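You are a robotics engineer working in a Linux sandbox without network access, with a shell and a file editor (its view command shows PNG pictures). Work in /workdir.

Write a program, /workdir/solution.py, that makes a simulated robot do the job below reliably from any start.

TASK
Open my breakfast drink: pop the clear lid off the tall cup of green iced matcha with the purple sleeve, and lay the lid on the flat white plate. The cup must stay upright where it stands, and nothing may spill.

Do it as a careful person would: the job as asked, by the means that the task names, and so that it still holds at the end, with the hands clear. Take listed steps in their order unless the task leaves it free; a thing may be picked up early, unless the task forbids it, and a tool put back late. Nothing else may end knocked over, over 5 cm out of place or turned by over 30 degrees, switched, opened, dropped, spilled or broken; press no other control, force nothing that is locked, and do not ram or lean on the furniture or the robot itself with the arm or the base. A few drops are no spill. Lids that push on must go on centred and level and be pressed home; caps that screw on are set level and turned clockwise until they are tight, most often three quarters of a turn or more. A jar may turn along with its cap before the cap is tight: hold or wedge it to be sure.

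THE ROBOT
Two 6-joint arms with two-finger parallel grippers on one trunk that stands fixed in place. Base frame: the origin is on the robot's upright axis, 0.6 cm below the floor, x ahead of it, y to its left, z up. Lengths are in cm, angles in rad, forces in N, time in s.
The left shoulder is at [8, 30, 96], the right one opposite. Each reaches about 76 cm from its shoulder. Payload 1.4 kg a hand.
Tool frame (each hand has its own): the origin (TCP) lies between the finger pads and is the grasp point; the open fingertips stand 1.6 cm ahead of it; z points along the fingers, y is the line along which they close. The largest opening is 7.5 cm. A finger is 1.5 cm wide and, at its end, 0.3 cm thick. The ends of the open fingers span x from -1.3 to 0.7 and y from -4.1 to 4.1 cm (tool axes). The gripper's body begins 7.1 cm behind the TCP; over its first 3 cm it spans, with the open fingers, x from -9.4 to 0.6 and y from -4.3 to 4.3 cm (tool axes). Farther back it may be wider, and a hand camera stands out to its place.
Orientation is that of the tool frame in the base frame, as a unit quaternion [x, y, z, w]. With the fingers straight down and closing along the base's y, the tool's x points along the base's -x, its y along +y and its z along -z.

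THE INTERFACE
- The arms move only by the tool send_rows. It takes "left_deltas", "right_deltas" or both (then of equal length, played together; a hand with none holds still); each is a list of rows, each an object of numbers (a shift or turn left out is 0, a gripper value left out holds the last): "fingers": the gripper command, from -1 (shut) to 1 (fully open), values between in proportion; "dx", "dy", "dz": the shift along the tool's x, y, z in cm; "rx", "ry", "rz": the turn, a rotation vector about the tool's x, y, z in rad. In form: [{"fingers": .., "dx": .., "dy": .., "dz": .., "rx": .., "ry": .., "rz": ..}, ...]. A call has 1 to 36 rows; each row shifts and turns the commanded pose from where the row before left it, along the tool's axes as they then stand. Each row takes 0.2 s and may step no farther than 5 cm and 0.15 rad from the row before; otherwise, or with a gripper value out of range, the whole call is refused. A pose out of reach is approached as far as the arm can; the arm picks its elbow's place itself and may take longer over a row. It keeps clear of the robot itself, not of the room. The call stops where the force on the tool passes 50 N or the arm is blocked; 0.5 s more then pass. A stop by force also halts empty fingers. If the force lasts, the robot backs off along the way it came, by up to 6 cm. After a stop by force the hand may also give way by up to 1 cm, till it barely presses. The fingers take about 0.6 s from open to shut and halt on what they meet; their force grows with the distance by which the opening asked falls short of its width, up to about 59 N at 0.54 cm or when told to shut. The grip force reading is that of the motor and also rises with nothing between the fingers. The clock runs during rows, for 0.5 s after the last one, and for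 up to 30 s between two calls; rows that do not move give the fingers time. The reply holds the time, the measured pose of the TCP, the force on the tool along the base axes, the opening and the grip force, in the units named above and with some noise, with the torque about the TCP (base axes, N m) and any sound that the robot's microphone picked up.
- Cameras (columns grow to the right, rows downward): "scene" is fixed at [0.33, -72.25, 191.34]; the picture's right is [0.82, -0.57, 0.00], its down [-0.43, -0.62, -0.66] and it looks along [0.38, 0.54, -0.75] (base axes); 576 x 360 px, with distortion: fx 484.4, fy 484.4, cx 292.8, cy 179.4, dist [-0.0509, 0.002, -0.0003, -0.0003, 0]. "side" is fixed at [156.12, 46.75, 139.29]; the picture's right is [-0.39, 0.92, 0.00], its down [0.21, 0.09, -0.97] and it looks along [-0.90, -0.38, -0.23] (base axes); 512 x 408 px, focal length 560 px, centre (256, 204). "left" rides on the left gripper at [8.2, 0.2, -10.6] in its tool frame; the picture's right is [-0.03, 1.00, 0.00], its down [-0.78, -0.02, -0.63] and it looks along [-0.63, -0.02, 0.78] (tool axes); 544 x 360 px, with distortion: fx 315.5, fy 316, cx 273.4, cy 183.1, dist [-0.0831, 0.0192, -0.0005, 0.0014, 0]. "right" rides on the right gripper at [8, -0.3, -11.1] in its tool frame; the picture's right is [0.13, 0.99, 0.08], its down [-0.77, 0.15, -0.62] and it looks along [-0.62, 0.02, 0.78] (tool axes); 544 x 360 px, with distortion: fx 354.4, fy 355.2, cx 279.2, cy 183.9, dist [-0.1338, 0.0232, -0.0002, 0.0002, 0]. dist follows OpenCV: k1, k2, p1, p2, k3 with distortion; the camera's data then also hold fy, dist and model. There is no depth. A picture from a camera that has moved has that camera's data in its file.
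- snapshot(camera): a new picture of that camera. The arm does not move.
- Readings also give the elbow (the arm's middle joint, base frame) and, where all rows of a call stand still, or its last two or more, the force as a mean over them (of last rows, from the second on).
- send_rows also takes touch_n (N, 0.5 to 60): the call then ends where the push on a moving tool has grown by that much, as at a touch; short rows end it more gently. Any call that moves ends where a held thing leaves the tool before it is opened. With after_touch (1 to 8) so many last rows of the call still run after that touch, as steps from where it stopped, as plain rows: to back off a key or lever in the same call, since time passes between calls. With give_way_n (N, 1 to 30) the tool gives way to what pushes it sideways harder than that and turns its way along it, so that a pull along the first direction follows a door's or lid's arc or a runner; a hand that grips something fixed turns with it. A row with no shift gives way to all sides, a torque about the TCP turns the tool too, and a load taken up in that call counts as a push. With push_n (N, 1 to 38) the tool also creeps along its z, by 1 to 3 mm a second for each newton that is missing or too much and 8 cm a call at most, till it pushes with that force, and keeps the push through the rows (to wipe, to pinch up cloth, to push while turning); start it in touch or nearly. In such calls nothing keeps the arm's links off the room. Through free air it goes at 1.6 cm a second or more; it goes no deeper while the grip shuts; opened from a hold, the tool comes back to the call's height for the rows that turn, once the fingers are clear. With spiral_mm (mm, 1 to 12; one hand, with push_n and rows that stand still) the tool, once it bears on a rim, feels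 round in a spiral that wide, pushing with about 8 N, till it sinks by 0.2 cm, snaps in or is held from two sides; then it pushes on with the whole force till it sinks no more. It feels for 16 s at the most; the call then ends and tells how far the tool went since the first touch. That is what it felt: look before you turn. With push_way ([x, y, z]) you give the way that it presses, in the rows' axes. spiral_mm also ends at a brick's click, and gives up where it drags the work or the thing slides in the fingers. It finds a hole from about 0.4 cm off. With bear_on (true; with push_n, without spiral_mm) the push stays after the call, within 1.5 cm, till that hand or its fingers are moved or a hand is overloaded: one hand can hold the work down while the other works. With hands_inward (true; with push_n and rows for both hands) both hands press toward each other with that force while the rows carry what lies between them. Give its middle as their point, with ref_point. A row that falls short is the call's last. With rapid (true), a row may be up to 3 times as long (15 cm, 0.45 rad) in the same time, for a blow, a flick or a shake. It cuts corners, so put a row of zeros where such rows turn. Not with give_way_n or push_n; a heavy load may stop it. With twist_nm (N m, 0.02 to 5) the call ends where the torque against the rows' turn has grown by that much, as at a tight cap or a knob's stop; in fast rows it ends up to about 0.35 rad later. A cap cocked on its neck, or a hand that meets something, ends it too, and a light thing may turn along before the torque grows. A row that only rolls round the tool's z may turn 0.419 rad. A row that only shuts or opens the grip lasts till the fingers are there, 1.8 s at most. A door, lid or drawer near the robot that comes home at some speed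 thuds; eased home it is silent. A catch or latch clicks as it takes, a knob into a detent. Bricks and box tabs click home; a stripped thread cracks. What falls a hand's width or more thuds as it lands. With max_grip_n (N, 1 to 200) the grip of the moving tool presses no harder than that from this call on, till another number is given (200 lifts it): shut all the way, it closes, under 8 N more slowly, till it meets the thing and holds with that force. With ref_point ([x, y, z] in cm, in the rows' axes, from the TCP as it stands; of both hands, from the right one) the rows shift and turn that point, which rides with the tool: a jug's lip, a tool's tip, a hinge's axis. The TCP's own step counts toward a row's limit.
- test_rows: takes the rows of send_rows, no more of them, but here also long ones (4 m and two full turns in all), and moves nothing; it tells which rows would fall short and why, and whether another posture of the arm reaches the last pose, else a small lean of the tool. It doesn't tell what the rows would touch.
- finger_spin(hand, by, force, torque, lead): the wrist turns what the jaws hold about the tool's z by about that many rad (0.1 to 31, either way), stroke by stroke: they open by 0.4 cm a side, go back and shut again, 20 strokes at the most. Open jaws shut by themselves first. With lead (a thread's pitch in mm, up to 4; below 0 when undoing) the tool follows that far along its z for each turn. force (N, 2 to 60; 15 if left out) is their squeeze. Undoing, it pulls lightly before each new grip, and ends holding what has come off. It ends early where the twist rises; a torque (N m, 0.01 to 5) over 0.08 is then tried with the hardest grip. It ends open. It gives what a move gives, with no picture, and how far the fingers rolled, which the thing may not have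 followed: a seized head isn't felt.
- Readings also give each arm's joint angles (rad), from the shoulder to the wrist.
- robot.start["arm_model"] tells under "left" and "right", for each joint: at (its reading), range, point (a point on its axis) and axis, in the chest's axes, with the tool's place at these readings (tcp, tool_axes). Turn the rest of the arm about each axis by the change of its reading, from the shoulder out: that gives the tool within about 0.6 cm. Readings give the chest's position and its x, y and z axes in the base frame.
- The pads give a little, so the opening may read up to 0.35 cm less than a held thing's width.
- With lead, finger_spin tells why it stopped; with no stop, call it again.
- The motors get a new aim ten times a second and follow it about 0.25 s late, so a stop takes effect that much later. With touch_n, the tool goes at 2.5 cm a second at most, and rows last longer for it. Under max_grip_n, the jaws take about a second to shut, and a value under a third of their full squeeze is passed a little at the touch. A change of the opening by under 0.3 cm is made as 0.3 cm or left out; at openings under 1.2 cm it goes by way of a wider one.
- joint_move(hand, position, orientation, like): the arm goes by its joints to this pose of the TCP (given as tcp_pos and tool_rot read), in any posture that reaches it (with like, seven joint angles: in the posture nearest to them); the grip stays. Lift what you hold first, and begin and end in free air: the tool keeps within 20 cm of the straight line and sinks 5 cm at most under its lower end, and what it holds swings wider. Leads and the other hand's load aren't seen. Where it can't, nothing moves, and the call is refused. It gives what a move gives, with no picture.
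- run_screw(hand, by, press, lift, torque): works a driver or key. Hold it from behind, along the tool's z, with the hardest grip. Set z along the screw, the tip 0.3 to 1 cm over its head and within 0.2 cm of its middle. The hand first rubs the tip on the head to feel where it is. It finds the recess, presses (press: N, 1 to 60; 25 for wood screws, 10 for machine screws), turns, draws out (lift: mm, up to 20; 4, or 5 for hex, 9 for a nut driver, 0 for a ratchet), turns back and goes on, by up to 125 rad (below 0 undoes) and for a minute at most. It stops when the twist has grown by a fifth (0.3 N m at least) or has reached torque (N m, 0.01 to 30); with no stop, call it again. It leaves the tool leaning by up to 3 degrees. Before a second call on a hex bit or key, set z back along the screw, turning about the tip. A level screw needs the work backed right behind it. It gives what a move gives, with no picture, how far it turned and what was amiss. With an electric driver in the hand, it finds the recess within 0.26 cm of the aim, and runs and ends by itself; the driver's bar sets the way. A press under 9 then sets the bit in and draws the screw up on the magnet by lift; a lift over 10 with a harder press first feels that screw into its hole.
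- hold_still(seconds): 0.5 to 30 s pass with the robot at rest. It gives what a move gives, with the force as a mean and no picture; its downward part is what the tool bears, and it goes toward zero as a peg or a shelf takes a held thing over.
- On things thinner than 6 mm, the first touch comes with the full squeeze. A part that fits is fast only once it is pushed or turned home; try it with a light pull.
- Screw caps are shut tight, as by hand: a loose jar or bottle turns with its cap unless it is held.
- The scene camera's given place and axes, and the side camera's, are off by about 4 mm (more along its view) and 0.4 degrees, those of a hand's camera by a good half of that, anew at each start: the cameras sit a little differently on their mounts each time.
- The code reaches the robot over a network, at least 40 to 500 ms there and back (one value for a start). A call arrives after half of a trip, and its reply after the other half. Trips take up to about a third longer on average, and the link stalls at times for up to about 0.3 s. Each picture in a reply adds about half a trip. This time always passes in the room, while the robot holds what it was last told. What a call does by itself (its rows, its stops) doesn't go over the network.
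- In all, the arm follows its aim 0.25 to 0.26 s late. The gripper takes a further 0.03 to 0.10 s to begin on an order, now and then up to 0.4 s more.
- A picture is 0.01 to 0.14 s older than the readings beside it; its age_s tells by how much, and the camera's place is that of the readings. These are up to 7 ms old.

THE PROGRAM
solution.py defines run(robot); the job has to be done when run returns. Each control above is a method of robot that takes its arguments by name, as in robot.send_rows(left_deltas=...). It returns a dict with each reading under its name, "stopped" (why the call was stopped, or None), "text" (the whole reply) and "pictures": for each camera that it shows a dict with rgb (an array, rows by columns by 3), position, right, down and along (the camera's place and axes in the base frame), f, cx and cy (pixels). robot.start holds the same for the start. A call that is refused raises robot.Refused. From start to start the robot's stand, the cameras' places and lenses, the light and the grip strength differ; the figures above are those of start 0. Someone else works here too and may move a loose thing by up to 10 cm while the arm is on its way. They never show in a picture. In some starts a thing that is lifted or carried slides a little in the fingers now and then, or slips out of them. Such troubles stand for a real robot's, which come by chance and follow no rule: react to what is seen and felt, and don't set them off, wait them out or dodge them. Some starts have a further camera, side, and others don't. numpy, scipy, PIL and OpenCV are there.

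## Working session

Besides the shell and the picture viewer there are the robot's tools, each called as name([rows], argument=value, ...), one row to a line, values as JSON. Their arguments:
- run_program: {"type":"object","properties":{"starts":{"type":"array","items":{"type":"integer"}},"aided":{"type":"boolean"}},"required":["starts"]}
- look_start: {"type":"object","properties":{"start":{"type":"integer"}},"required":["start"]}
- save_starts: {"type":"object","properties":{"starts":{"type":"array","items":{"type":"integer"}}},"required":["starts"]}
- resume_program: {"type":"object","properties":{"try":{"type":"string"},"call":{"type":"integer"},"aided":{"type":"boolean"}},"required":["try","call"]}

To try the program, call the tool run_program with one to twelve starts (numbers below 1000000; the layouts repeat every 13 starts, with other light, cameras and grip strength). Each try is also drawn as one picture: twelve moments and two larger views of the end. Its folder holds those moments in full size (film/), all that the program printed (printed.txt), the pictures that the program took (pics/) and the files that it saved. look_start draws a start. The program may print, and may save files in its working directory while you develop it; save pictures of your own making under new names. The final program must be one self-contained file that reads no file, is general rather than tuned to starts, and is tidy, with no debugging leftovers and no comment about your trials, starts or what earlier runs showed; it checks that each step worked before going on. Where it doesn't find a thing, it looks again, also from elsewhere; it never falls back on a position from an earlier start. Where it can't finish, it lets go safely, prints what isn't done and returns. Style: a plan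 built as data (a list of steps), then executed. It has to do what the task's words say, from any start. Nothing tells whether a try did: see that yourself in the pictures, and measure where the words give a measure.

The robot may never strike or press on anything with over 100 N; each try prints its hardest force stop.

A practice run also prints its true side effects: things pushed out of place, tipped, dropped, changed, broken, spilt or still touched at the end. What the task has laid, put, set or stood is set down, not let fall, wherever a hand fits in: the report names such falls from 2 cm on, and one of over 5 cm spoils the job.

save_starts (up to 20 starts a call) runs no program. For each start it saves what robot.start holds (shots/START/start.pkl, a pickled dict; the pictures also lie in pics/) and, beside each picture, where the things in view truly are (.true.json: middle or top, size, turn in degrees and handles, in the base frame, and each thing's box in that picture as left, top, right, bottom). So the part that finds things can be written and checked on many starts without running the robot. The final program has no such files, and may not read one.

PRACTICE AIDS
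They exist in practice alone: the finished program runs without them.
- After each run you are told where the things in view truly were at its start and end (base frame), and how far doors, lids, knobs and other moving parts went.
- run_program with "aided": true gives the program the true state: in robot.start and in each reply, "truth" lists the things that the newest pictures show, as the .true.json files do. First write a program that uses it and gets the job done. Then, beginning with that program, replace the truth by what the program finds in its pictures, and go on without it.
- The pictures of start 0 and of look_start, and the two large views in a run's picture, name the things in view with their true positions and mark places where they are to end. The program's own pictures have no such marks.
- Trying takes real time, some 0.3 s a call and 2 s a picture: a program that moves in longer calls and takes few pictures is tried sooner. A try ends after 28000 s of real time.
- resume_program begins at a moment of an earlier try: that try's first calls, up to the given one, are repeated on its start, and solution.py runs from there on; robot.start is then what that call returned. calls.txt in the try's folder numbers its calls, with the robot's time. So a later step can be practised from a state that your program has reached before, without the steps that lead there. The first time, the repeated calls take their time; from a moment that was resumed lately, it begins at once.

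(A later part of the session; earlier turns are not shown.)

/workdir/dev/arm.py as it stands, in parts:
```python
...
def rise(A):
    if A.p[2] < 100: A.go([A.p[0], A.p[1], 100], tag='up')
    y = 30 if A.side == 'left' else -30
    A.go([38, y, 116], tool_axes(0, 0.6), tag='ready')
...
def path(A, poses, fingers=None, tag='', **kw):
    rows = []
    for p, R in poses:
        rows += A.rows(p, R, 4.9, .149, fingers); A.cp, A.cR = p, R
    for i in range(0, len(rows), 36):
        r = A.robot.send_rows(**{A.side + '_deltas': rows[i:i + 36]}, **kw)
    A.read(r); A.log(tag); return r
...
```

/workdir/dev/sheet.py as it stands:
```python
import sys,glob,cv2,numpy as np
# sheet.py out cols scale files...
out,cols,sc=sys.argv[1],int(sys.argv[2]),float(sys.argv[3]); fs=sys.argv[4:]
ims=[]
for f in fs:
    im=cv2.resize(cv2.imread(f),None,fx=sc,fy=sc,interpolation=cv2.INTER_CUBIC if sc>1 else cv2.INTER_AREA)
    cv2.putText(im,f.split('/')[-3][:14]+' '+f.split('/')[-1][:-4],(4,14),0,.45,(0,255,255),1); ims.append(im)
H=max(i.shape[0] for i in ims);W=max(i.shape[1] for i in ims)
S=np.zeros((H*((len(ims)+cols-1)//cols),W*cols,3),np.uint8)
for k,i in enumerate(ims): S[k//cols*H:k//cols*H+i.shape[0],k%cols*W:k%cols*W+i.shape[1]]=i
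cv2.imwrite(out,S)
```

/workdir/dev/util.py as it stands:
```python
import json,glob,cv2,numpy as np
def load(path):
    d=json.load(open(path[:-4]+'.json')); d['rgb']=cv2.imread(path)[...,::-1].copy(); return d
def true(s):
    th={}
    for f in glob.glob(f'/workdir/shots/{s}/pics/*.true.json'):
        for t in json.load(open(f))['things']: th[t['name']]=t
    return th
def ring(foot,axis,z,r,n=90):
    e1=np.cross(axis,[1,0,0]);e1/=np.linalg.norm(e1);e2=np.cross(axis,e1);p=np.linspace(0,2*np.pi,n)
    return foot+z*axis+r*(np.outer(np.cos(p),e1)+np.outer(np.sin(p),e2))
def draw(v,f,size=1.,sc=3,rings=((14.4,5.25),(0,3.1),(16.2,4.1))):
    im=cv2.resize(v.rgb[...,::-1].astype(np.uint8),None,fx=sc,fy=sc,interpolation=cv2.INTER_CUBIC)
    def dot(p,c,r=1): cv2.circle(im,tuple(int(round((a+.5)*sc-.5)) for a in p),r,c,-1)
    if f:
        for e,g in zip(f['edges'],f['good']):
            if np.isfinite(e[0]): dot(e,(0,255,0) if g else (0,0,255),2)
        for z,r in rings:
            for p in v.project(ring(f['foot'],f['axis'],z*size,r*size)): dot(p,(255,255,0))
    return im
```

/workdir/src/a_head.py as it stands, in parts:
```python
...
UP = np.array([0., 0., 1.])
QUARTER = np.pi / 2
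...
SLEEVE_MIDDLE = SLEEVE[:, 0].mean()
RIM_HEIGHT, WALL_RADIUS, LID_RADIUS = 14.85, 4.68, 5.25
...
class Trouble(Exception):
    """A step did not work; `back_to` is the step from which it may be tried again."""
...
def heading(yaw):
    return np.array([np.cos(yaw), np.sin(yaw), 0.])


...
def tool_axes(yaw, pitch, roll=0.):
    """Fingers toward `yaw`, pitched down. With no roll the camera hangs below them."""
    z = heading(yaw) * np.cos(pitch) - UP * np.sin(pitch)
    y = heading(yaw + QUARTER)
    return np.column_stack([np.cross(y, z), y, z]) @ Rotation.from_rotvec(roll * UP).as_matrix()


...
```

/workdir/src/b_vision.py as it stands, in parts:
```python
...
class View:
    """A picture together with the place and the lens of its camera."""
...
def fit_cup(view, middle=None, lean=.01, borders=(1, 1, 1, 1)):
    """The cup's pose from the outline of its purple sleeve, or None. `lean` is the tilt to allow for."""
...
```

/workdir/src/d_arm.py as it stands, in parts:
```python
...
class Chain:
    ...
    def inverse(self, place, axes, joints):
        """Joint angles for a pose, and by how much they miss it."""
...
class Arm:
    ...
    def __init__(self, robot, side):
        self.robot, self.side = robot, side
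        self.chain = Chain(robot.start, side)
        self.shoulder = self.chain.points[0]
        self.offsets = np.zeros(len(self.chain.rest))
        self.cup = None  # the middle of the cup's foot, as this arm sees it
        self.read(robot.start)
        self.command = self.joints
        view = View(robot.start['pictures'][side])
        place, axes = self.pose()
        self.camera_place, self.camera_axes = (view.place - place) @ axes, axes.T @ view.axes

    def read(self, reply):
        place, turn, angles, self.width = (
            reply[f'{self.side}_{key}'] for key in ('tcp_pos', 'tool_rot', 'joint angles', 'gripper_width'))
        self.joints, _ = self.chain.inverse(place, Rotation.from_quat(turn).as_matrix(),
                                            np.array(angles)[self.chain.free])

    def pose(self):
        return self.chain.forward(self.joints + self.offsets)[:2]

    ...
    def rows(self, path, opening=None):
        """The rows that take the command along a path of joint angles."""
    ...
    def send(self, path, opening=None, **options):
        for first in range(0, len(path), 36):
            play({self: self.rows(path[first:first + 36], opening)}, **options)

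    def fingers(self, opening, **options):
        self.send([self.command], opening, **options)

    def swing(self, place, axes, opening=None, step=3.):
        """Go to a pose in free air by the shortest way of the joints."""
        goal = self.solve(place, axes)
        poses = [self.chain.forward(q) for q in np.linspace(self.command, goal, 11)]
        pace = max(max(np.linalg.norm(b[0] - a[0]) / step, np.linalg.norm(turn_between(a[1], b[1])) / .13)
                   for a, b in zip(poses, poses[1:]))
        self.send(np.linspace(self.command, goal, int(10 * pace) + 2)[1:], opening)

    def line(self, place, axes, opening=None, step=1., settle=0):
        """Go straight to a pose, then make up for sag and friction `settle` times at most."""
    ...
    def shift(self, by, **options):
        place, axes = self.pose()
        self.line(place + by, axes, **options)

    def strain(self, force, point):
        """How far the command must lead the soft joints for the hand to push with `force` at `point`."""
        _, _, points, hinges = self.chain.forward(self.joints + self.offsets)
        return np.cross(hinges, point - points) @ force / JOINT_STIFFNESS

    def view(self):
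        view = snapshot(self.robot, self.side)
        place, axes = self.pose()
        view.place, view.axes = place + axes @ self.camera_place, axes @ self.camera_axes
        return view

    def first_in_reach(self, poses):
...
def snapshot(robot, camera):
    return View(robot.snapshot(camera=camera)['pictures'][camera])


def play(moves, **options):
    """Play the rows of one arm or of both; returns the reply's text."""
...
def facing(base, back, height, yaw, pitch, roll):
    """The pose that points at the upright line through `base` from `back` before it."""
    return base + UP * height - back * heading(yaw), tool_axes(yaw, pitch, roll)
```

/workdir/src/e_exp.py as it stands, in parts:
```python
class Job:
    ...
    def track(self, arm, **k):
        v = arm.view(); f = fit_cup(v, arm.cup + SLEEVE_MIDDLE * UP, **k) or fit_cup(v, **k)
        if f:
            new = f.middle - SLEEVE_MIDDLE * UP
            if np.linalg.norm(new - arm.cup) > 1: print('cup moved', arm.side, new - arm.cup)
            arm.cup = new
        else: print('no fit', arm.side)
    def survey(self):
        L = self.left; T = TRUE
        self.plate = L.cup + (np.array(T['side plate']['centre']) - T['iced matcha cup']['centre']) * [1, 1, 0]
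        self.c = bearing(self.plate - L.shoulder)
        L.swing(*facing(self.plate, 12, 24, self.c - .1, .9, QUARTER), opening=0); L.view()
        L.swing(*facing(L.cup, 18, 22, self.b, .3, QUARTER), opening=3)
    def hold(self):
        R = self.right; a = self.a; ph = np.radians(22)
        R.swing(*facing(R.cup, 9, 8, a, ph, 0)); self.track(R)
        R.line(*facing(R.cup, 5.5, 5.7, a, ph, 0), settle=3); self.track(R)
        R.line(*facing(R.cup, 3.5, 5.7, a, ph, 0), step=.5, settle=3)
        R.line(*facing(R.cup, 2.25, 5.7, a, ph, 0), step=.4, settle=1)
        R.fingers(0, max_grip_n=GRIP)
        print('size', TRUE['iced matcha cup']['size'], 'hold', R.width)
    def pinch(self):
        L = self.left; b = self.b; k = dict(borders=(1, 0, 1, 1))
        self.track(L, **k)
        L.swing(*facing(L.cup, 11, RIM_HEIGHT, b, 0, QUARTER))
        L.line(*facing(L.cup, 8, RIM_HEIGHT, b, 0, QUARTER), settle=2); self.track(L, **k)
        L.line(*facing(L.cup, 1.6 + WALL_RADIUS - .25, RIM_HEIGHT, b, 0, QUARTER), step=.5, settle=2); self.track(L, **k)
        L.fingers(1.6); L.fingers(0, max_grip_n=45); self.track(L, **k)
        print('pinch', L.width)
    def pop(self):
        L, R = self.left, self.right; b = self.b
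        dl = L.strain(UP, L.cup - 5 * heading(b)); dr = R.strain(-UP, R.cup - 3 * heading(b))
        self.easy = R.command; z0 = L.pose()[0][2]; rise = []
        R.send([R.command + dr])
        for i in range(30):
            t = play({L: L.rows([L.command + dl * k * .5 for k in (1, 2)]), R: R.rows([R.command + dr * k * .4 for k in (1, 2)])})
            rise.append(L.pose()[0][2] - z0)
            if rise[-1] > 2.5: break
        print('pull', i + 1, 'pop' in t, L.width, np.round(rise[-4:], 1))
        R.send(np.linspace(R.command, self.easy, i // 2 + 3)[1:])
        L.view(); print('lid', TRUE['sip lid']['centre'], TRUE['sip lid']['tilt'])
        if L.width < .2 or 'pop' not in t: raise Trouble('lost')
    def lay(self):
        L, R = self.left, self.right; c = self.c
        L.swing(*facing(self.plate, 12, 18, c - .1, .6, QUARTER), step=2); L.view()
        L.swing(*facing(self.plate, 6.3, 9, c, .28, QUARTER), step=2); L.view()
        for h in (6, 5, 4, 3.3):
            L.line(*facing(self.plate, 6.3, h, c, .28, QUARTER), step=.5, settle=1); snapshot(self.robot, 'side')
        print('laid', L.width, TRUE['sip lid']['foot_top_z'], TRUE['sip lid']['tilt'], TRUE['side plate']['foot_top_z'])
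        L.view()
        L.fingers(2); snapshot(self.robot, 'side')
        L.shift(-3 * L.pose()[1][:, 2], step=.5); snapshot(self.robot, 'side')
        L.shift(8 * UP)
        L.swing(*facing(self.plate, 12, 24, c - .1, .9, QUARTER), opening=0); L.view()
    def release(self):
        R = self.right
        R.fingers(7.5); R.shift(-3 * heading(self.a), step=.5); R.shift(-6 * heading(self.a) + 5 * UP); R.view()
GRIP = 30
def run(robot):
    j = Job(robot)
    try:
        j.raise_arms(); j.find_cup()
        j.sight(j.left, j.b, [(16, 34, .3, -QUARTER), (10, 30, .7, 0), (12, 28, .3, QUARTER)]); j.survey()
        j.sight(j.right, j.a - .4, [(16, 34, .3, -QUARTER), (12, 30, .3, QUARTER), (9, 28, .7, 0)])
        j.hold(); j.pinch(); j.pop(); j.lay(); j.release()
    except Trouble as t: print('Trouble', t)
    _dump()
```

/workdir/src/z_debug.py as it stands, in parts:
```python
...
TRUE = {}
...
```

View /workdir/v/a.png

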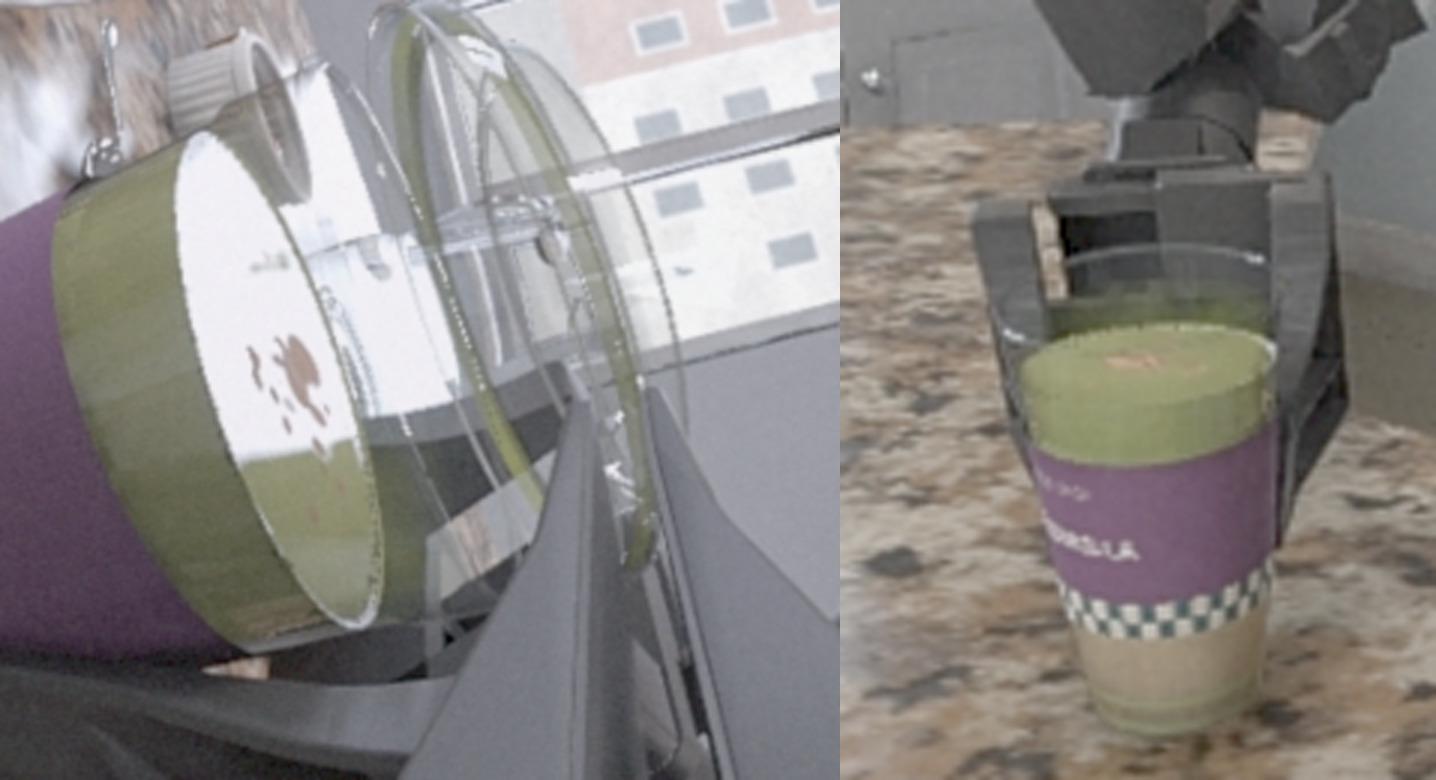

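```bash
cd /workdir/src; python3 - <<'E'
s=open('d_arm.py').read()
s=s.replace("""        self.camera_place, self.camera_axes = (view.place - place) @ axes, axes.T @ view.axes
""","""        self.camera_axes = axes.T @ view.axes
        self.camera_place = self.stated_camera_place = (view.place - place) @ axes
""")
s=s.replace("""        view = snapshot(self.robot, self.side)
        place, axes = self.pose()
""","""        view = snapshot(self.robot, self.side)
        axes = view.axes @ self.camera_axes.T
        self.joints, _ = self.chain.inverse(view.place - axes @ self.stated_camera_place, axes, self.joints)
        place, axes = self.pose()
""")
open('d_arm.py','w').write(s)
s=open('e_exp.py').read()
old=s[s.index("    def hold("):s.index("    def release(")]
new='''    def hold(self):
        R = self.right; a = self.a; ph = np.radians(18); k = dict(lean=.003)
        h = 1.8 - (tool_axes(a, ph) @ R.camera_place)[2]
        R.swing(*facing(R.cup, 9, 8, a, ph, 0)); self.track(R, **k)
        R.line(*facing(R.cup, 5.5, h, a, ph, 0), settle=2); self.track(R, **k)
        R.line(*facing(R.cup, 3.8, h, a, ph, 0), step=.5, settle=3)
        R.line(*facing(R.cup, 2.6, h, a, ph, 0), step=.4, settle=1)
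        R.fingers(0, max_grip_n=GRIP)
        print('size', TRUE['iced matcha cup']['size'][2], 'hold', R.width, end=' ')
    def pinch(self):
        L = self.left; b = self.b; k = dict(borders=(1, 0, 1, 1))
        L.swing(*facing(L.cup, 11, RIM_HEIGHT, b, 0, QUARTER))
        L.line(*facing(L.cup, 8.5, RIM_HEIGHT, b, 0, QUARTER)); self.track(L, **k)
        L.line(*facing(L.cup, 7.3, RIM_HEIGHT, b, 0, QUARTER), step=.5, settle=2)
        L.line(*facing(L.cup, 1.6 + WALL_RADIUS - .3, RIM_HEIGHT, b, 0, QUARTER), step=.4); self.track(L, **k)
        L.fingers(1.6); L.fingers(0, max_grip_n=45); self.track(L, **k)
        d = L.pose()[0] - L.cup
        print('pinch', L.width, f'back {-d @ heading(b):.2f} h {d[2]:.2f} tilt', TRUE['iced matcha cup']['tilt'])
    def pop(self):
        L, R = self.left, self.right; b = self.b
        dl = L.strain(UP, L.cup - 5 * heading(b)); dr = R.strain(-UP, R.cup - 3 * heading(b))
        self.easy = R.command; z0 = L.pose()[0][2]; rise = []
        R.send([R.command + dr])
        for i in range(30):
            t = play({L: L.rows([L.command + dl * k * .5 for k in (1, 2)]), R: R.rows([R.command + dr * k * .4 for k in (1, 2)])})
            rise.append(L.pose()[0][2] - z0)
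            if rise[-1] > 2.5: break
        print('pull', i + 1, 'pop' in t, L.width, np.round(rise[-4:], 1), end=' ')
        R.send(np.linspace(R.command, self.easy, i // 2 + 3)[1:])
        L.shift(UP * max(0, z0 + 8 - L.pose()[0][2]))
        L.view(); print('lid', TRUE['sip lid']['centre'], TRUE['sip lid']['tilt'])
        if L.width < .2 or 'pop' not in t: raise Trouble('lost')
    def lay(self):
        L, R = self.left, self.right; c = self.c
        L.swing(*facing(self.plate - 3 * heading(c + QUARTER), 10, 17, c, .6, QUARTER), step=2); L.view()
        def at(h):
            pitch = np.interp(h, (2, 6), (.42, .1)); back = np.sqrt(10.2 ** 2 - (min(h, 7.5) - 1) ** 2) - LID_RADIUS
            p, A = facing(self.plate, back, h, c, pitch, QUARTER)
            return p - 1.3 * A[:, 2], A
        L.swing(*at(10), step=2); L.view()
        L.line(*at(8), settle=1); L.fingers(0, max_grip_n=10)
        for h in (7, 6, 5, 4, 3, 2.2):
            L.line(*at(h), step=.4); snapshot(self.robot, 'side')
        print('laid', L.width, TRUE['sip lid']['foot_top_z'], TRUE['sip lid']['tilt'], TRUE['side plate']['foot_top_z'])
        L.view()
        L.fingers(1.6); snapshot(self.robot, 'side')
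        L.shift(-3 * L.pose()[1][:, 2], step=.5); snapshot(self.robot, 'side')
        L.shift(8 * UP)
        L.swing(*facing(self.plate - 3 * heading(c + QUARTER), 10, 22, c, .9, QUARTER), opening=0); L.view()
'''
s=s.replace(old,new).replace("facing(self.plate, 12, 24, self.c - .1, .9, QUARTER)","facing(self.plate - 3 * heading(self.c + QUARTER), 10, 22, self.c, .9, QUARTER)")
s=s.replace("j.pop(); j.lay(); j.release()\n    except Trouble as t: print('Trouble', t)\n","j.pop(); j.lay()\n    except Trouble as t: print('Trouble', t)\n    j.release()\n")
open('e_exp.py','w').write(s)
E
./mk
```

```text
(no output)
```

run_program(starts=[13,2,7], aided=true)

```text
start 13: the program crashed; ended at 116 s after 79 calls; force stops 0; side effects: the hand isn't clear of drink; picture: runs/013_start13/film.png
truly, at the start (base frame, cm): iced matcha cup middle [62.8, -18.2, 99.5], turned 86.0 degrees; cutlery drawer middle [57.8, -13.4, 74.7], slid to 0.0 (shut 0.0, open 38.0); side plate middle [57.5, 7.2, 92.9], turned 86.0 degrees; towel drawer middle [61.7, 43.5, 74.7], slid to 0.0 (shut 0.0, open 38.0); sip lid middle [62.8, -18.2, 107.3], turned 86.0 degrees
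truly, at the end (base frame, cm): iced matcha cup middle [62.8, -18.1, 99.5], turned 86.0 degrees; side plate middle [58.2, 7.0, 92.9], turned 87.0 degrees; sip lid middle [58.9, 7.0, 93.5], turned 110.0 degrees; paper straw middle [81.2, -10.4, 92.2], turned -151.0 degrees; cutlery drawer middle [57.8, -13.4, 74.7], slid to 0.0 (shut 0.0, open 38.0); glass vase middle [85.5, -26.3, 104.0], turned 38.0 degrees; pudding lid middle [70.6, -43.8, 99.3], turned 101.0 degrees; chia pudding cup middle [70.6, -43.8, 95.7], turned 101.0 degrees; teaspoon middle [84.3, -41.9, 92.6], turned 153.0 degrees; green cap middle [93.3, -9.4, 101.0], turned 155.0 degrees; flower food bottle middle [93.3, -9.4, 96.6], turned 155.0 degrees; clear flower sleeve middle [86.1, 24.7, 94.4], its own corners [[90.5, 11.8, 93.4], [99.5, 36.2, 96.2], [74.2, 37.9, 95.5], [79.8, 12.4, 93.4]], 87% lying open; cereal bowl middle [59.8, -58.4, 95.6], turned 82.0 degrees; white rose middle [79.9, 23.3, 94.9], turned 79.0 degrees; towel drawer middle [61.7, 43.5, 74.7], slid to 0.0 (shut 0.0, open 38.0); white rose middle [83.7, 22.8, 95.0], turned 130.0 degrees
truly, parts that move: cutlery drawer slides from 0 (shut) to 380 (open) mm: 0 at the start, 0 to 0 on the way, 0 at the end; towel drawer slides from 0 (shut) to 380 (open) mm: 0 at the start, 0 to 0 on the way, 0 at the end
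size 15.0 hold 7.14 pinch 1.09 back 6.26 h 15.09 tilt 1
pull 9 True 0.64 [ 0.4  0.5  0.5 11.5] lid [62.1, -17.4, 118.4] 14
Trouble stopped in row 1 (left hand): the held thing left the tool; the commanded pose is now the measured one
Traceback (most recent call last):
  File "solution.py", line 494, in run
    j.release()
    ~~~~~~~~~^^
  File "solution.py", line 484, in release
    R.fingers(7.5); R.shift(-3 * heading(self.a), step=.5); R.shift(-6 * heading(self.a) + 5 * UP); R.view()
    ~~~~~~~~~^^^^^
  File "solution.py", line 308, in fingers
    self.send([self.command], opening, **options)
    ~~~~~~~~~^^^^^^^^^^^^^^^^^^^^^^^^^^^^^^^^^^^^
  File "solution.py", line 305, in send
    play({self: self.rows(path[first:first + 36], opening)}, **options)
    ~~~~^^^^^^^^^^^^^^^^^^^^^^^^^^^^^^^^^^^^^^^^^^^^^^^^^^^^^^^^^^^^^^^
  File "solution.py", line 376, in play
    raise Trouble(fault)
<run_path>.Trouble: stopped in row 1 (left hand): the held thing left the tool; the commanded pose is now the measured one

start 2: the program ran to its end; ended at 102 s after 63 calls; force stops 0; side effects: spilled 232 ml or g; something was spilt; drink/cap was dropped, not set down; picture: runs/013_start2/film.png
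truly, at the start (base frame, cm): iced matcha cup middle [64.5, -21.2, 97.9], turned 84.0 degrees; fork middle [51.9, -32.6, 72.1], turned 174.0 degrees; fork middle [52.3, -28.7, 72.1], turned 174.0 degrees; fork middle [52.8, -24.8, 72.1], turned 174.0 degrees; cutlery tray middle [53.4, -18.9, 72.4], turned 84.0 degrees; towel drawer middle [66.0, 39.4, 73.5], slid to 0.0 (shut 0.0, open 37.3); spoon middle [54.2, -11.6, 71.9], turned 174.0 degrees; side plate middle [60.4, 4.0, 91.4], turned 84.0 degrees; cutlery drawer middle [56.4, -15.8, 73.5], slid to 3.39 (shut 0.0, open 37.3); spoon middle [54.8, -6.3, 71.9], turned 174.0 degrees; sip lid middle [64.5, -21.2, 105.5], turned 84.0 degrees; white rose middle [83.2, 18.8, 93.3], turned 50.0 degrees; white rose middle [82.2, 25.9, 92.1], turned 96.0 degrees; chia pudding cup middle [71.0, -46.6, 94.1], turned 99.0 degrees; pudding lid middle [71.0, -46.6, 97.7], turned 99.0 degrees
truly, at the end (base frame, cm): iced matcha cup middle [61.7, -22.9, 98.2], turned 12.0 degrees; sip lid middle [73.6, -20.0, 91.4], turned -51.0 degrees; glass vase middle [79.1, -27.7, 102.0], turned 48.0 degrees; pudding lid middle [71.0, -46.6, 97.7], turned 99.0 degrees; chia pudding cup middle [71.0, -46.6, 94.1], turned 99.0 degrees; cutlery drawer middle [56.4, -15.8, 73.5], slid to 3.39 (shut 0.0, open 37.3); fork middle [52.3, -28.7, 72.1], turned 174.0 degrees; fork middle [52.8, -24.8, 72.1], turned 174.0 degrees; fork middle [51.9, -32.6, 72.1], turned 174.0 degrees; cutlery tray middle [53.4, -18.9, 72.4], turned 84.0 degrees; spoon middle [53.6, -17.0, 71.9], turned 174.0 degrees; side plate middle [60.4, 4.0, 91.4], turned 84.0 degrees; spoon middle [54.2, -11.6, 71.9], turned 174.0 degrees; paper straw middle [85.6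, -6.6, 90.8], turned -177.0 degrees; teaspoon middle [86.0, -51.1, 91.2], turned -164.0 degrees; green cap middle [93.3, -12.5, 99.3], turned 44.0 degrees
truly, parts that move: towel drawer slides from 0 (shut) to 373 (open) mm: 0 at the start, 0 to 0 on the way, 0 at the end; cutlery drawer slides from 0 (shut) to 373 (open) mm: 33.9 at the start, 33.9 to 33.9 on the way, 33.9 at the end
no fit right
cup moved right [0.05 1.07 1.16]
size 14.8 hold 7.3 pinch 0.99 back 6.49 h 15.15 tilt 1
pull 9 True 0.74 [ 0.5  0.6  0.7 11.1] Trouble stopped in row 1 (left hand): the held thing left the tool; the commanded pose is now the measured one

start 7: the program ran to its end; ended at 125 s after 92 calls; force stops 0; side effects: none; picture: runs/013_start7/film.png
truly, at the start (base frame, cm): iced matcha cup middle [55.8, -17.3, 96.7], turned 85.0 degrees; side plate middle [50.9, 7.5, 90.4], turned 85.0 degrees; cereal bowl middle [54.1, -59.3, 92.5], turned 118.0 degrees; pudding lid middle [63.0, -42.4, 96.5], turned 100.0 degrees; chia pudding cup middle [63.0, -42.4, 93.0], turned 100.0 degrees; towel drawer middle [55.4, 42.8, 72.5], slid to 0.0 (shut 0.0, open 37.0); sip lid middle [55.8, -17.3, 104.3], turned 85.0 degrees; white rose middle [73.1, 23.0, 92.3], turned 51.0 degrees; white rose middle [71.8, 30.0, 91.0], turned 98.0 degrees
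truly, at the end (base frame, cm): iced matcha cup middle [55.5, -18.0, 96.7], turned 73.0 degrees; sip lid middle [48.0, 7.5, 90.9], turned 95.0 degrees; side plate middle [47.4, 8.8, 90.4], turned 81.0 degrees; glass vase middle [70.4, -19.6, 101.3], turned 49.0 degrees; pudding lid middle [63.0, -42.4, 96.5], turned 100.0 degrees; chia pudding cup middle [63.0, -42.4, 93.0], turned 100.0 degrees; cutlery drawer middle [50.9, -12.5, 72.5], slid to 0.0 (shut 0.0, open 37.0); teaspoon middle [75.1, -37.0, 90.1], turned 114.0 degrees; paper straw middle [74.7, -7.1, 89.7], turned -176.0 degrees; cereal bowl middle [54.1, -59.3, 92.5], turned 118.0 degrees; strawberry middle [78.7, -51.1, 91.7], turned -170.0 degrees; ramekin middle [79.0, -52.8, 91.6], turned 100.0 degrees
truly, parts that move: towel drawer slides from 0 (shut) to 370 (open) mm: 0 at the start, 0 to 0 on the way, 0 at the end; cutlery drawer slides from 0 (shut) to 370 (open) mm: 0 at the start, 0 to 0 on the way, 0 at the end
solution.py:521: RuntimeWarning: invalid value encountered in arcsin
  dbg(f"{reply['time']:.1f} {self.side[0]} {_where()} p{p} e{p - cp} pit{-np.degrees(np.arcsin(R[2, 2])):.0f} F{np.round(reply[self.side + '_ft_force'])} w{self.width} g{reply[self.side + '_grip_force']}", ex or '')
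size 14.7 hold 7.03 pinch 1.04 back 6.71 h 15.16 tilt 1
pull 9 True 0.65 [ 0.4  0.5  0.5 11.7] lid [55.5, -17.2, 116.7] 2
laid 0.61 [90.0, 92.8] 6 [89.4, 91.4]
```

```bash
cd /workdir; sed -n '/ r hold/,$p' runs/013_start2/dbg.txt | awk '!/ pop p/ || (++n>13)' | cut -c1-150; P=runs/013_start2; python3 dev/sheet.py v/a.png 3 1.1 $(ls $P/pics/*.png | tail -n 6)  $(ls $P/film/*.png | tail -n 3)
```

```text
51.5 r hold p[ 59.95 -27.19  98.24] e[-0.11 -0.    0.51] pit18 F[-0.  1.  3.] w7.5 g0.1 
  pic 11 right hold/track cup[64.5,-21.2,97.9]t0 lid[64.5,-21.2,105.5]t0 pl[60.4,4.0,91.4]t0
     cup None
     cup None
54.2 r hold p[ 62.55 -25.41  96.14] e[-0.32 -0.42  0.96] pit18 F[-10.   1.   3.] w7.5 g0.1 
55.2 r hold p[ 63.14 -25.26  96.2 ] e[ 0.03 -0.68  1.46] pit18 F[-7. -1.  3.] w7.5 g0.1 
56.3 r hold p[ 63.18 -24.96  96.29] e[ 0.44 -0.65  2.02] pit17 F[-2. -1.  6.] w7.5 g0.1 
  pic 12 right hold/track cup[64.5,-21.2,97.9]t0 lid[64.5,-21.2,105.5]t0 pl[60.4,4.0,91.4]t0
     cup [ 67.13 -20.49  90.89] lean[-6.3 -5.4] seen[0.4 1.  0.5 0.8]
58.8 r hold p[ 63.93 -22.88  96.01] e[ 0.19 -0.66  1.19] pit19 F[-4. -1. -1.] w7.5 g0.0 
59.9 r hold p[ 63.98 -22.79  96.09] e[-0.01 -0.58  0.41] pit19 F[-8. -0. -0.] w7.5 g0.0 
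61.0 r hold p[ 64.18 -22.75  96.61] e[ 0.   -0.46  0.14] pit19 F[-6. -1. -1.] w7.5 g0.1 
62.1 r hold p[ 64.29 -22.73  96.72] e[ 0.13 -0.32 -0.01] pit18 F[ 0. -1. -0.] w7.5 g0.1 
63.6 r hold p[ 64.84 -22.45  96.9 ] e[-0.13 -0.66  0.02] pit18 F[-7. -1. -0.] w7.5 g0.0 
64.7 r hold p[ 65.15 -22.26  96.95] e[-0.08 -0.8   0.09] pit18 F[-6. -2. -2.] w7.5 g0.1 
66.0 r hold p[ 65.15 -22.27  96.94] e[-0.08 -0.81  0.09] pit18 F[ 0. -3.  1.] w7.3 g25.7 
67.8 l pinch p[ 56.22 -13.37 106.58] e[0.03 0.1  0.82] pit-0 F[1. 0. 3.] w3.01 g0.1 
69.3 l pinch p[ 57.89 -15.08 105.61] e[0.03 0.33 0.71] pit-1 F[-9.  9.  0.] w3.01 g0.0 
  pic 13 left pinch/track cup[64.6,-21.1,97.9]t0 lid[64.6,-21.1,105.5]t0 pl[60.4,4.0,91.4]t0
     cup [ 63.3  -21.84  90.98] lean[ 0.2 -0.4] seen[0.7 0.  0.9 1. ]
71.4 l pinch p[ 58.37 -16.37 105.72] e[0.08 0.42 0.57] pit-0 F[-9.  9. -0.] w3.01 g0.1 
72.5 l pinch p[ 58.26 -16.53 105.85] e[-0.    0.37  0.59] pit-0 F[-6.  5. -0.] w3.01 g0.0 
74.7 l pinch p[ 59.18 -17.38 105.9 ] e[-0.04  0.44  0.67] pit-0 F[-8.  8. -0.] w3.01 g0.2 
  pic 14 left pinch/track cup[64.8,-21.4,97.9]t0 lid[64.9,-21.4,105.5]t0 pl[60.4,4.0,91.4]t0
     cup [ 63.57 -22.04  90.99] lean[ 0.3 -0.4] seen[0.7 0.  0.8 1. ]
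76.5 l pinch p[ 59.16 -17.33 106.04] e[-0.06  0.49  0.81] pit-0 F[-8.  9. -0.] w1.63 g1.7 
78.5 l pinch p[ 59.29 -17.28 106.18] e[0.07 0.54 0.95] pit-1 F[-6.  6.  1.] w0.99 g38.4 
  pic 15 left pinch/track cup[64.9,-21.5,97.9]t1 lid[65.0,-21.5,105.6]t1 pl[60.4,4.0,91.4]t0
     cup [ 63.6  -22.08  91.03] lean[ 1.  -0.9] seen[0.8 0.  0.8 1. ]
91.0 l pop p[ 59.46 -17.17 106.75] e[ 1.25 -0.35 -9.27] pit-1 F[-6.  7. -5.] w0.86 g41.5 
91.0 r pop p[ 65.38 -22.62  96.78] e[ 2.36 -0.65  6.04] pit18 F[-2. -3.  7.] w7.23 g26.7 
92.8 l pop p[ 59.53 -17.14 106.84] e[  1.6   -0.59 -10.69] pit-2 F[-6.  6. -6.] w0.83 g42.9 
92.8 r pop p[ 65.39 -22.64  96.77] e[ 2.7  -0.61  6.74] pit18 F[ 0. -2.  8.] w7.22 g26.5 
94.5 l pop p[ 58.27 -16.28 117.33] e[ 0.65 -0.05 -1.71] pit-19 F[ 2. -1. -2.] w0.74 g0.2 ['heard: pop']
94.5 r pop p[ 65.2  -22.53  96.47] e[ 2.85 -0.44  7.14] pit19 F[ 0. -2. 10.] w7.12 g27.9 ['heard: pop']
95.7 r pop p[ 65.25 -22.56  96.65] e[ 0.02 -1.1  -0.21] pit19 F[-0. -0.  1.] w7.09 g26.4 ['heard: thud, thud', 'stopped in row 1 (left hand): the held
96.8 r release p[ 65.23 -22.57  96.61] e[-0.02 -0.01 -0.04] pit19 F[-1.  0. -0.] w7.5 g0.0 
98.9 r release p[ 62.9  -24.28  95.65] e[-0.    0.16 -1.  ] pit20 F[ 5.  0. -1.] w7.5 g0.1 
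101.4 r release p[ 58.47 -28.12 101.12] e[ 0.31  0.04 -0.44] pit19 F[ 3.  0. -2.] w7.5 g0.1 
  pic 16 right release cup[63.2,-23.5,98.2]t7 lid[73.6,-20.0,91.4]t0 pl[60.4,4.0,91.4]t0
```

View /workdir/v/a.png

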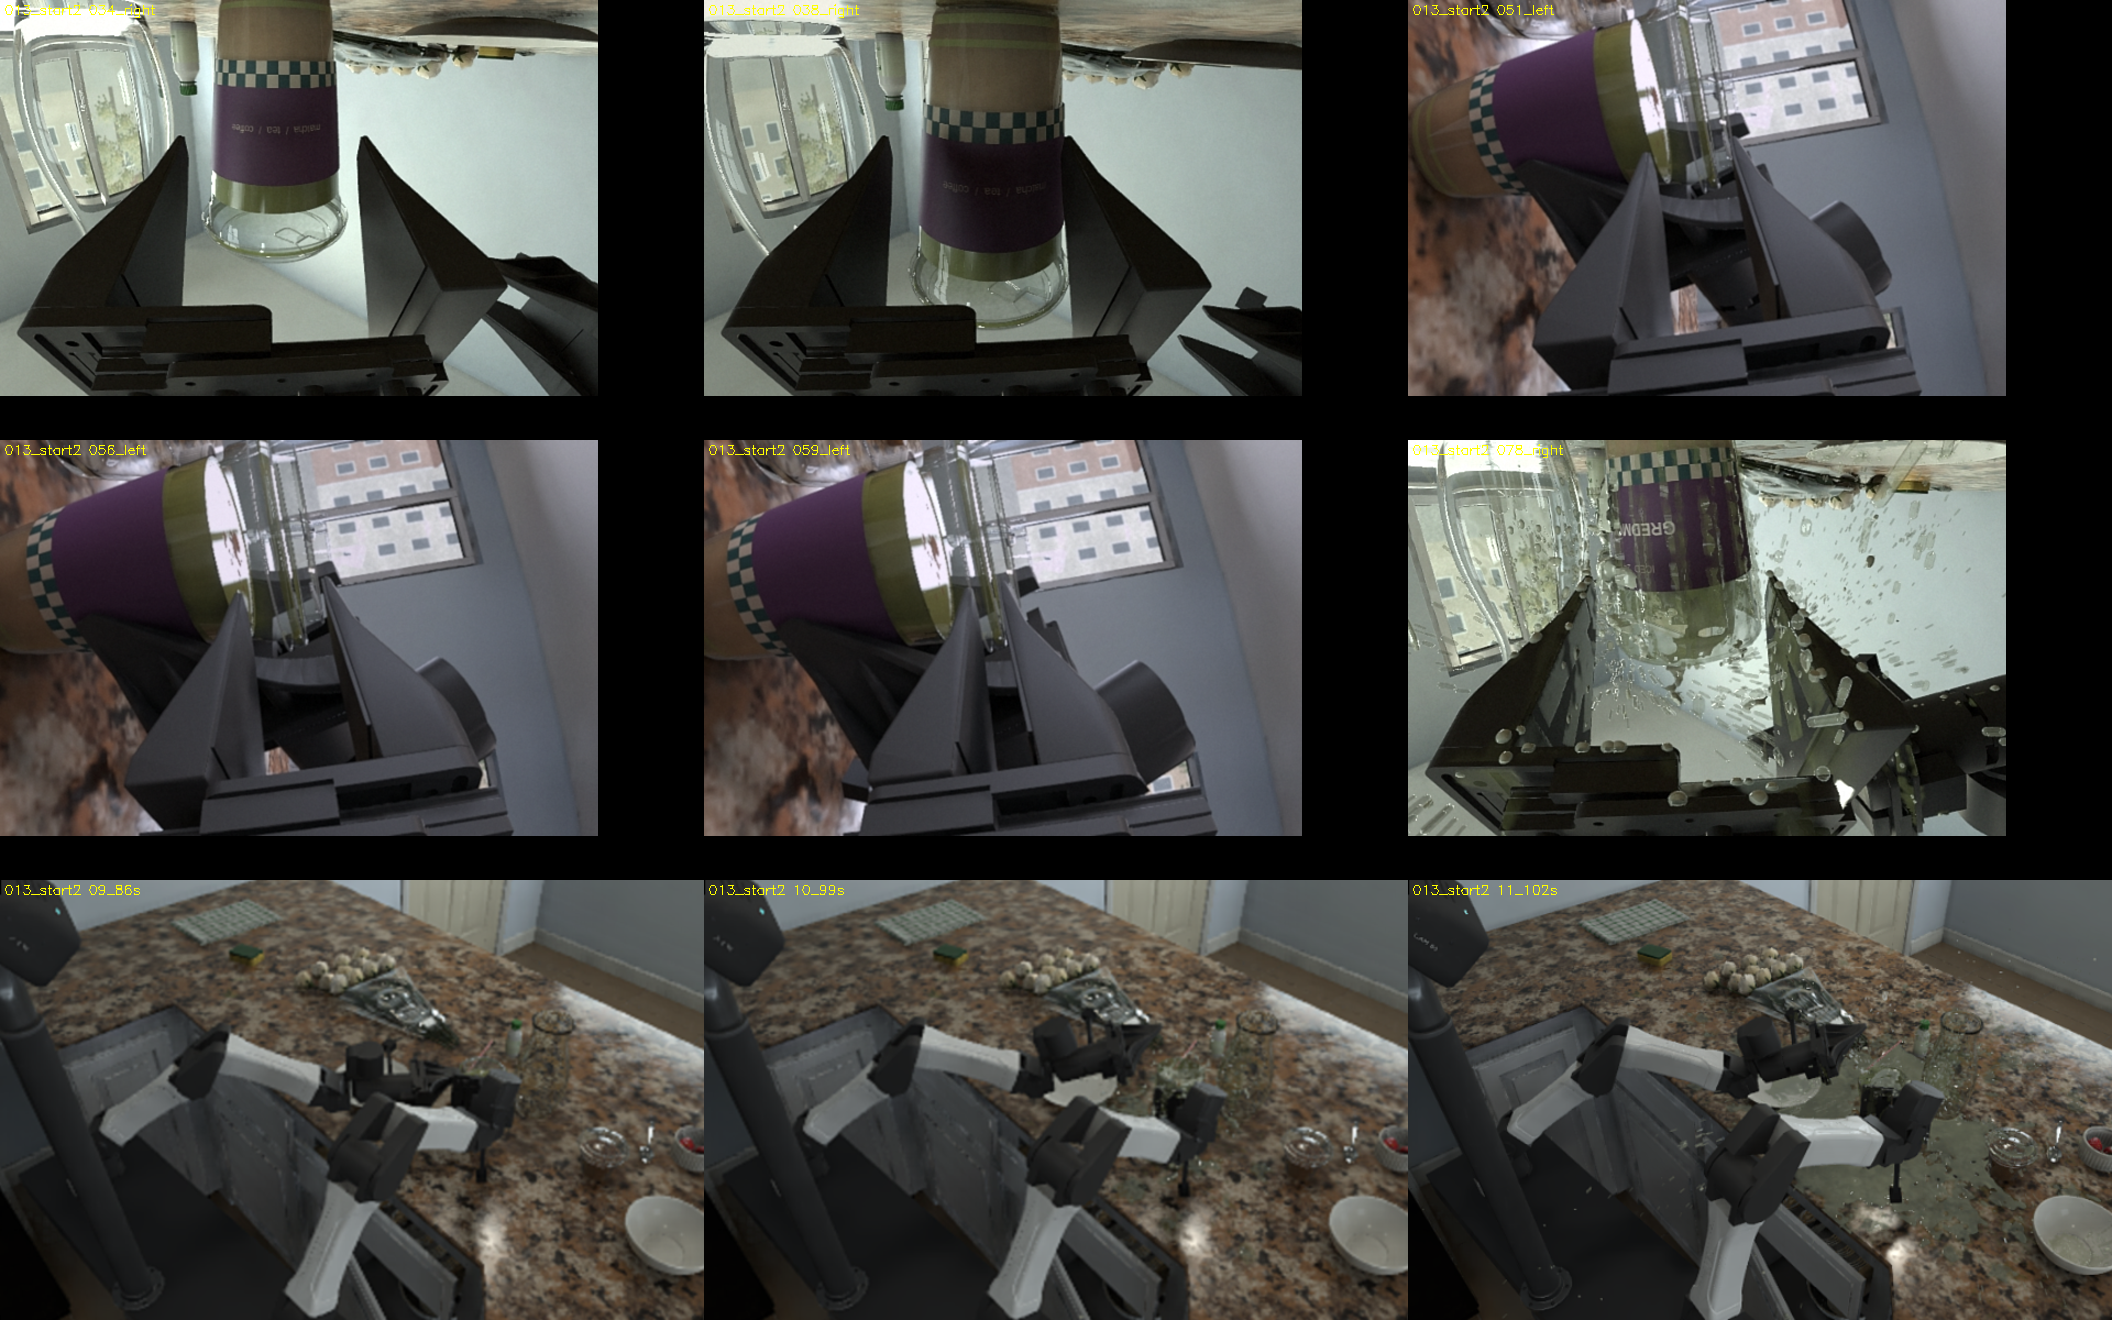

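```bash
cd /workdir; cat > dev/rl.py <<'E'
import sys,os,glob,pickle; sys.path[:0]=['/workdir/dev']
from util import load,true,ring
for f in ('a_head','b_vision','c_plate','d_arm'): exec(open(f'/workdir/src/{f}.py').read())
np.set_printoptions(precision=2,suppress=True,linewidth=200)
def pics(run):
    run=glob.glob(f'/workdir/runs/{run}')[0]
    fs=[f for f in sorted(glob.glob(run+'/pics/*.png')) if not os.path.basename(f).startswith('000')]
    E=[e for e in pickle.load(open(run+'/log.pkl','rb')) if e['kind']=='pic']
    for e,f in zip(E,fs[len(fs)-len(E):]):
        v=View(load(f)); v.place,v.axes=e['place'],e['axes']; e['view']=v; e['file']=f; e['T']={t['name']:t for t in e['truth'] or []}
    return E
def show(v,sc=2,gamma=.6): return cv2.resize((255*(v.rgb[...,::-1]/255)**gamma).astype(np.uint8),None,fx=sc,fy=sc,interpolation=cv2.INTER_CUBIC)
def dots(im,px,c,sc=2,r=1):
    for p in px:
        if np.isfinite(p).all(): cv2.circle(im,tuple(int(round((a+.5)*sc-.5)) for a in np.clip(p,-999,9999)),r,c,-1)
E
cat > dev/t15.py <<'E'
exec(open('/workdir/dev/rl.py').read())
ims=[];_se=sleeve_edges;rec=[]
def sleeve_edges(v,o,n,r,p):
    e=_se(v,o,n,r,p);rec.append((o,e));return e
for run in ('013_start2','013_start13'):
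  P=pics(run)
  for i in (11,12):
    e=P[i];v=e['view'];rec.clear();f=fit_cup(v,lean=.1);print(f,e['cup']+SLEEVE_MIDDLE*UP,np.degrees(e['offs']))
    im=show(v,3);dots(im,rec[-1][0],(0,255,0),3);dots(im,rec[-1][1],(0,0,255),3,2);ims.append(im[:900,520:1020])
cv2.imwrite('/workdir/v/a.png',np.hstack(ims))
E
python3 dev/t15.py; grep -A12 -m1 ' r sight' runs/013_start2/dbg.txt | grep -v pic | cut -c1-120; grep seat runs/013_start2/dbg.txt
```

```text
CupFit(middle=array([ 67.1 , -20.92,  98.73]), axis=array([-0.09, -0.05,  0.99]), seen=array([0.58, 1.  , 0.42, 0.83])) [ 67.08 -21.56  97.96] [ 0.    0.17 -0.06 -4.05  0.94  0.29]
CupFit(middle=array([ 67.13, -20.49,  99.13]), axis=array([-0.11, -0.1 ,  0.99]), seen=array([0.38, 1.  , 0.58, 0.75])) [ 67.08 -21.56  97.96] [ 0.    0.17 -0.06 -4.05  0.94  0.29]
CupFit(middle=array([ 65.87, -17.64, 100.41]), axis=array([-0.07, -0.05,  1.  ]), seen=array([0.67, 1.  , 0.58, 0.92])) [ 65.71 -17.75  99.95] [ 0.   -0.07 -0.17 -6.18 -0.36  0.98]
CupFit(middle=array([ 65.83, -17.4 , 100.55]), axis=array([-0.07, -0.07,  1.  ]), seen=array([0.58, 1.  , 0.75, 1.  ])) [ 65.87 -17.65 100.41] [ 0.   -0.07 -0.17 -6.18 -0.36  0.98]
38.1 r sight p[ 52.24 -36.8  113.02] e[-0.09  0.12  0.12] pit17 F[ 1. -0.  3.] w7.5 g0.1 
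     cup [ 65.13 -20.48  87.49] lean[ 3.  -0.7] seen[1.  0.8 0.4 0. ]
     offs [-0.  -0.1 -0.1 -2.8 -0.3 -0.2] res 0.8 [ 66.2  -20.58  89.21]
44.7 r sight p[ 50.14 -15.68 103.71] e[-0.06 -0.02  0.45] pit17 F[ 1. -0.  2.] w7.5 g0.0 
     cup [ 66.82 -21.08  89.16] lean[1.5 0. ] seen[0.9 0.9 0.9 1. ]
     offs [ 0.   0.1 -0.1 -3.7  1.8  0.4] res 1.1 [ 67.13 -22.05  89.63]
49.0 r sight p[ 53.58 -27.82 100.7 ] e[-0.05  0.16  0.17] pit40 F[-1.  2. -1.] w7.5 g0.1 
     cup [ 67.07 -21.97  89.75] lean[0.3 0.7] seen[1.  0.6 0.9 1. ]
     offs [ 0.   0.2 -0.1 -4.1  0.9  0.3] res 1.3 [ 67.08 -21.56  89.73]
51.5 r hold p[ 59.95 -27.19  98.24] e[-0.11 -0.    0.51] pit18 F[-0.  1.  3.] w7.5 g0.1 
seat [  7.97   1.15 -11.1 ] [  7.78   1.15 -10.96]
seat [  7.84  -0.2  -10.61] [  7.8   -0.51 -10.59]
```

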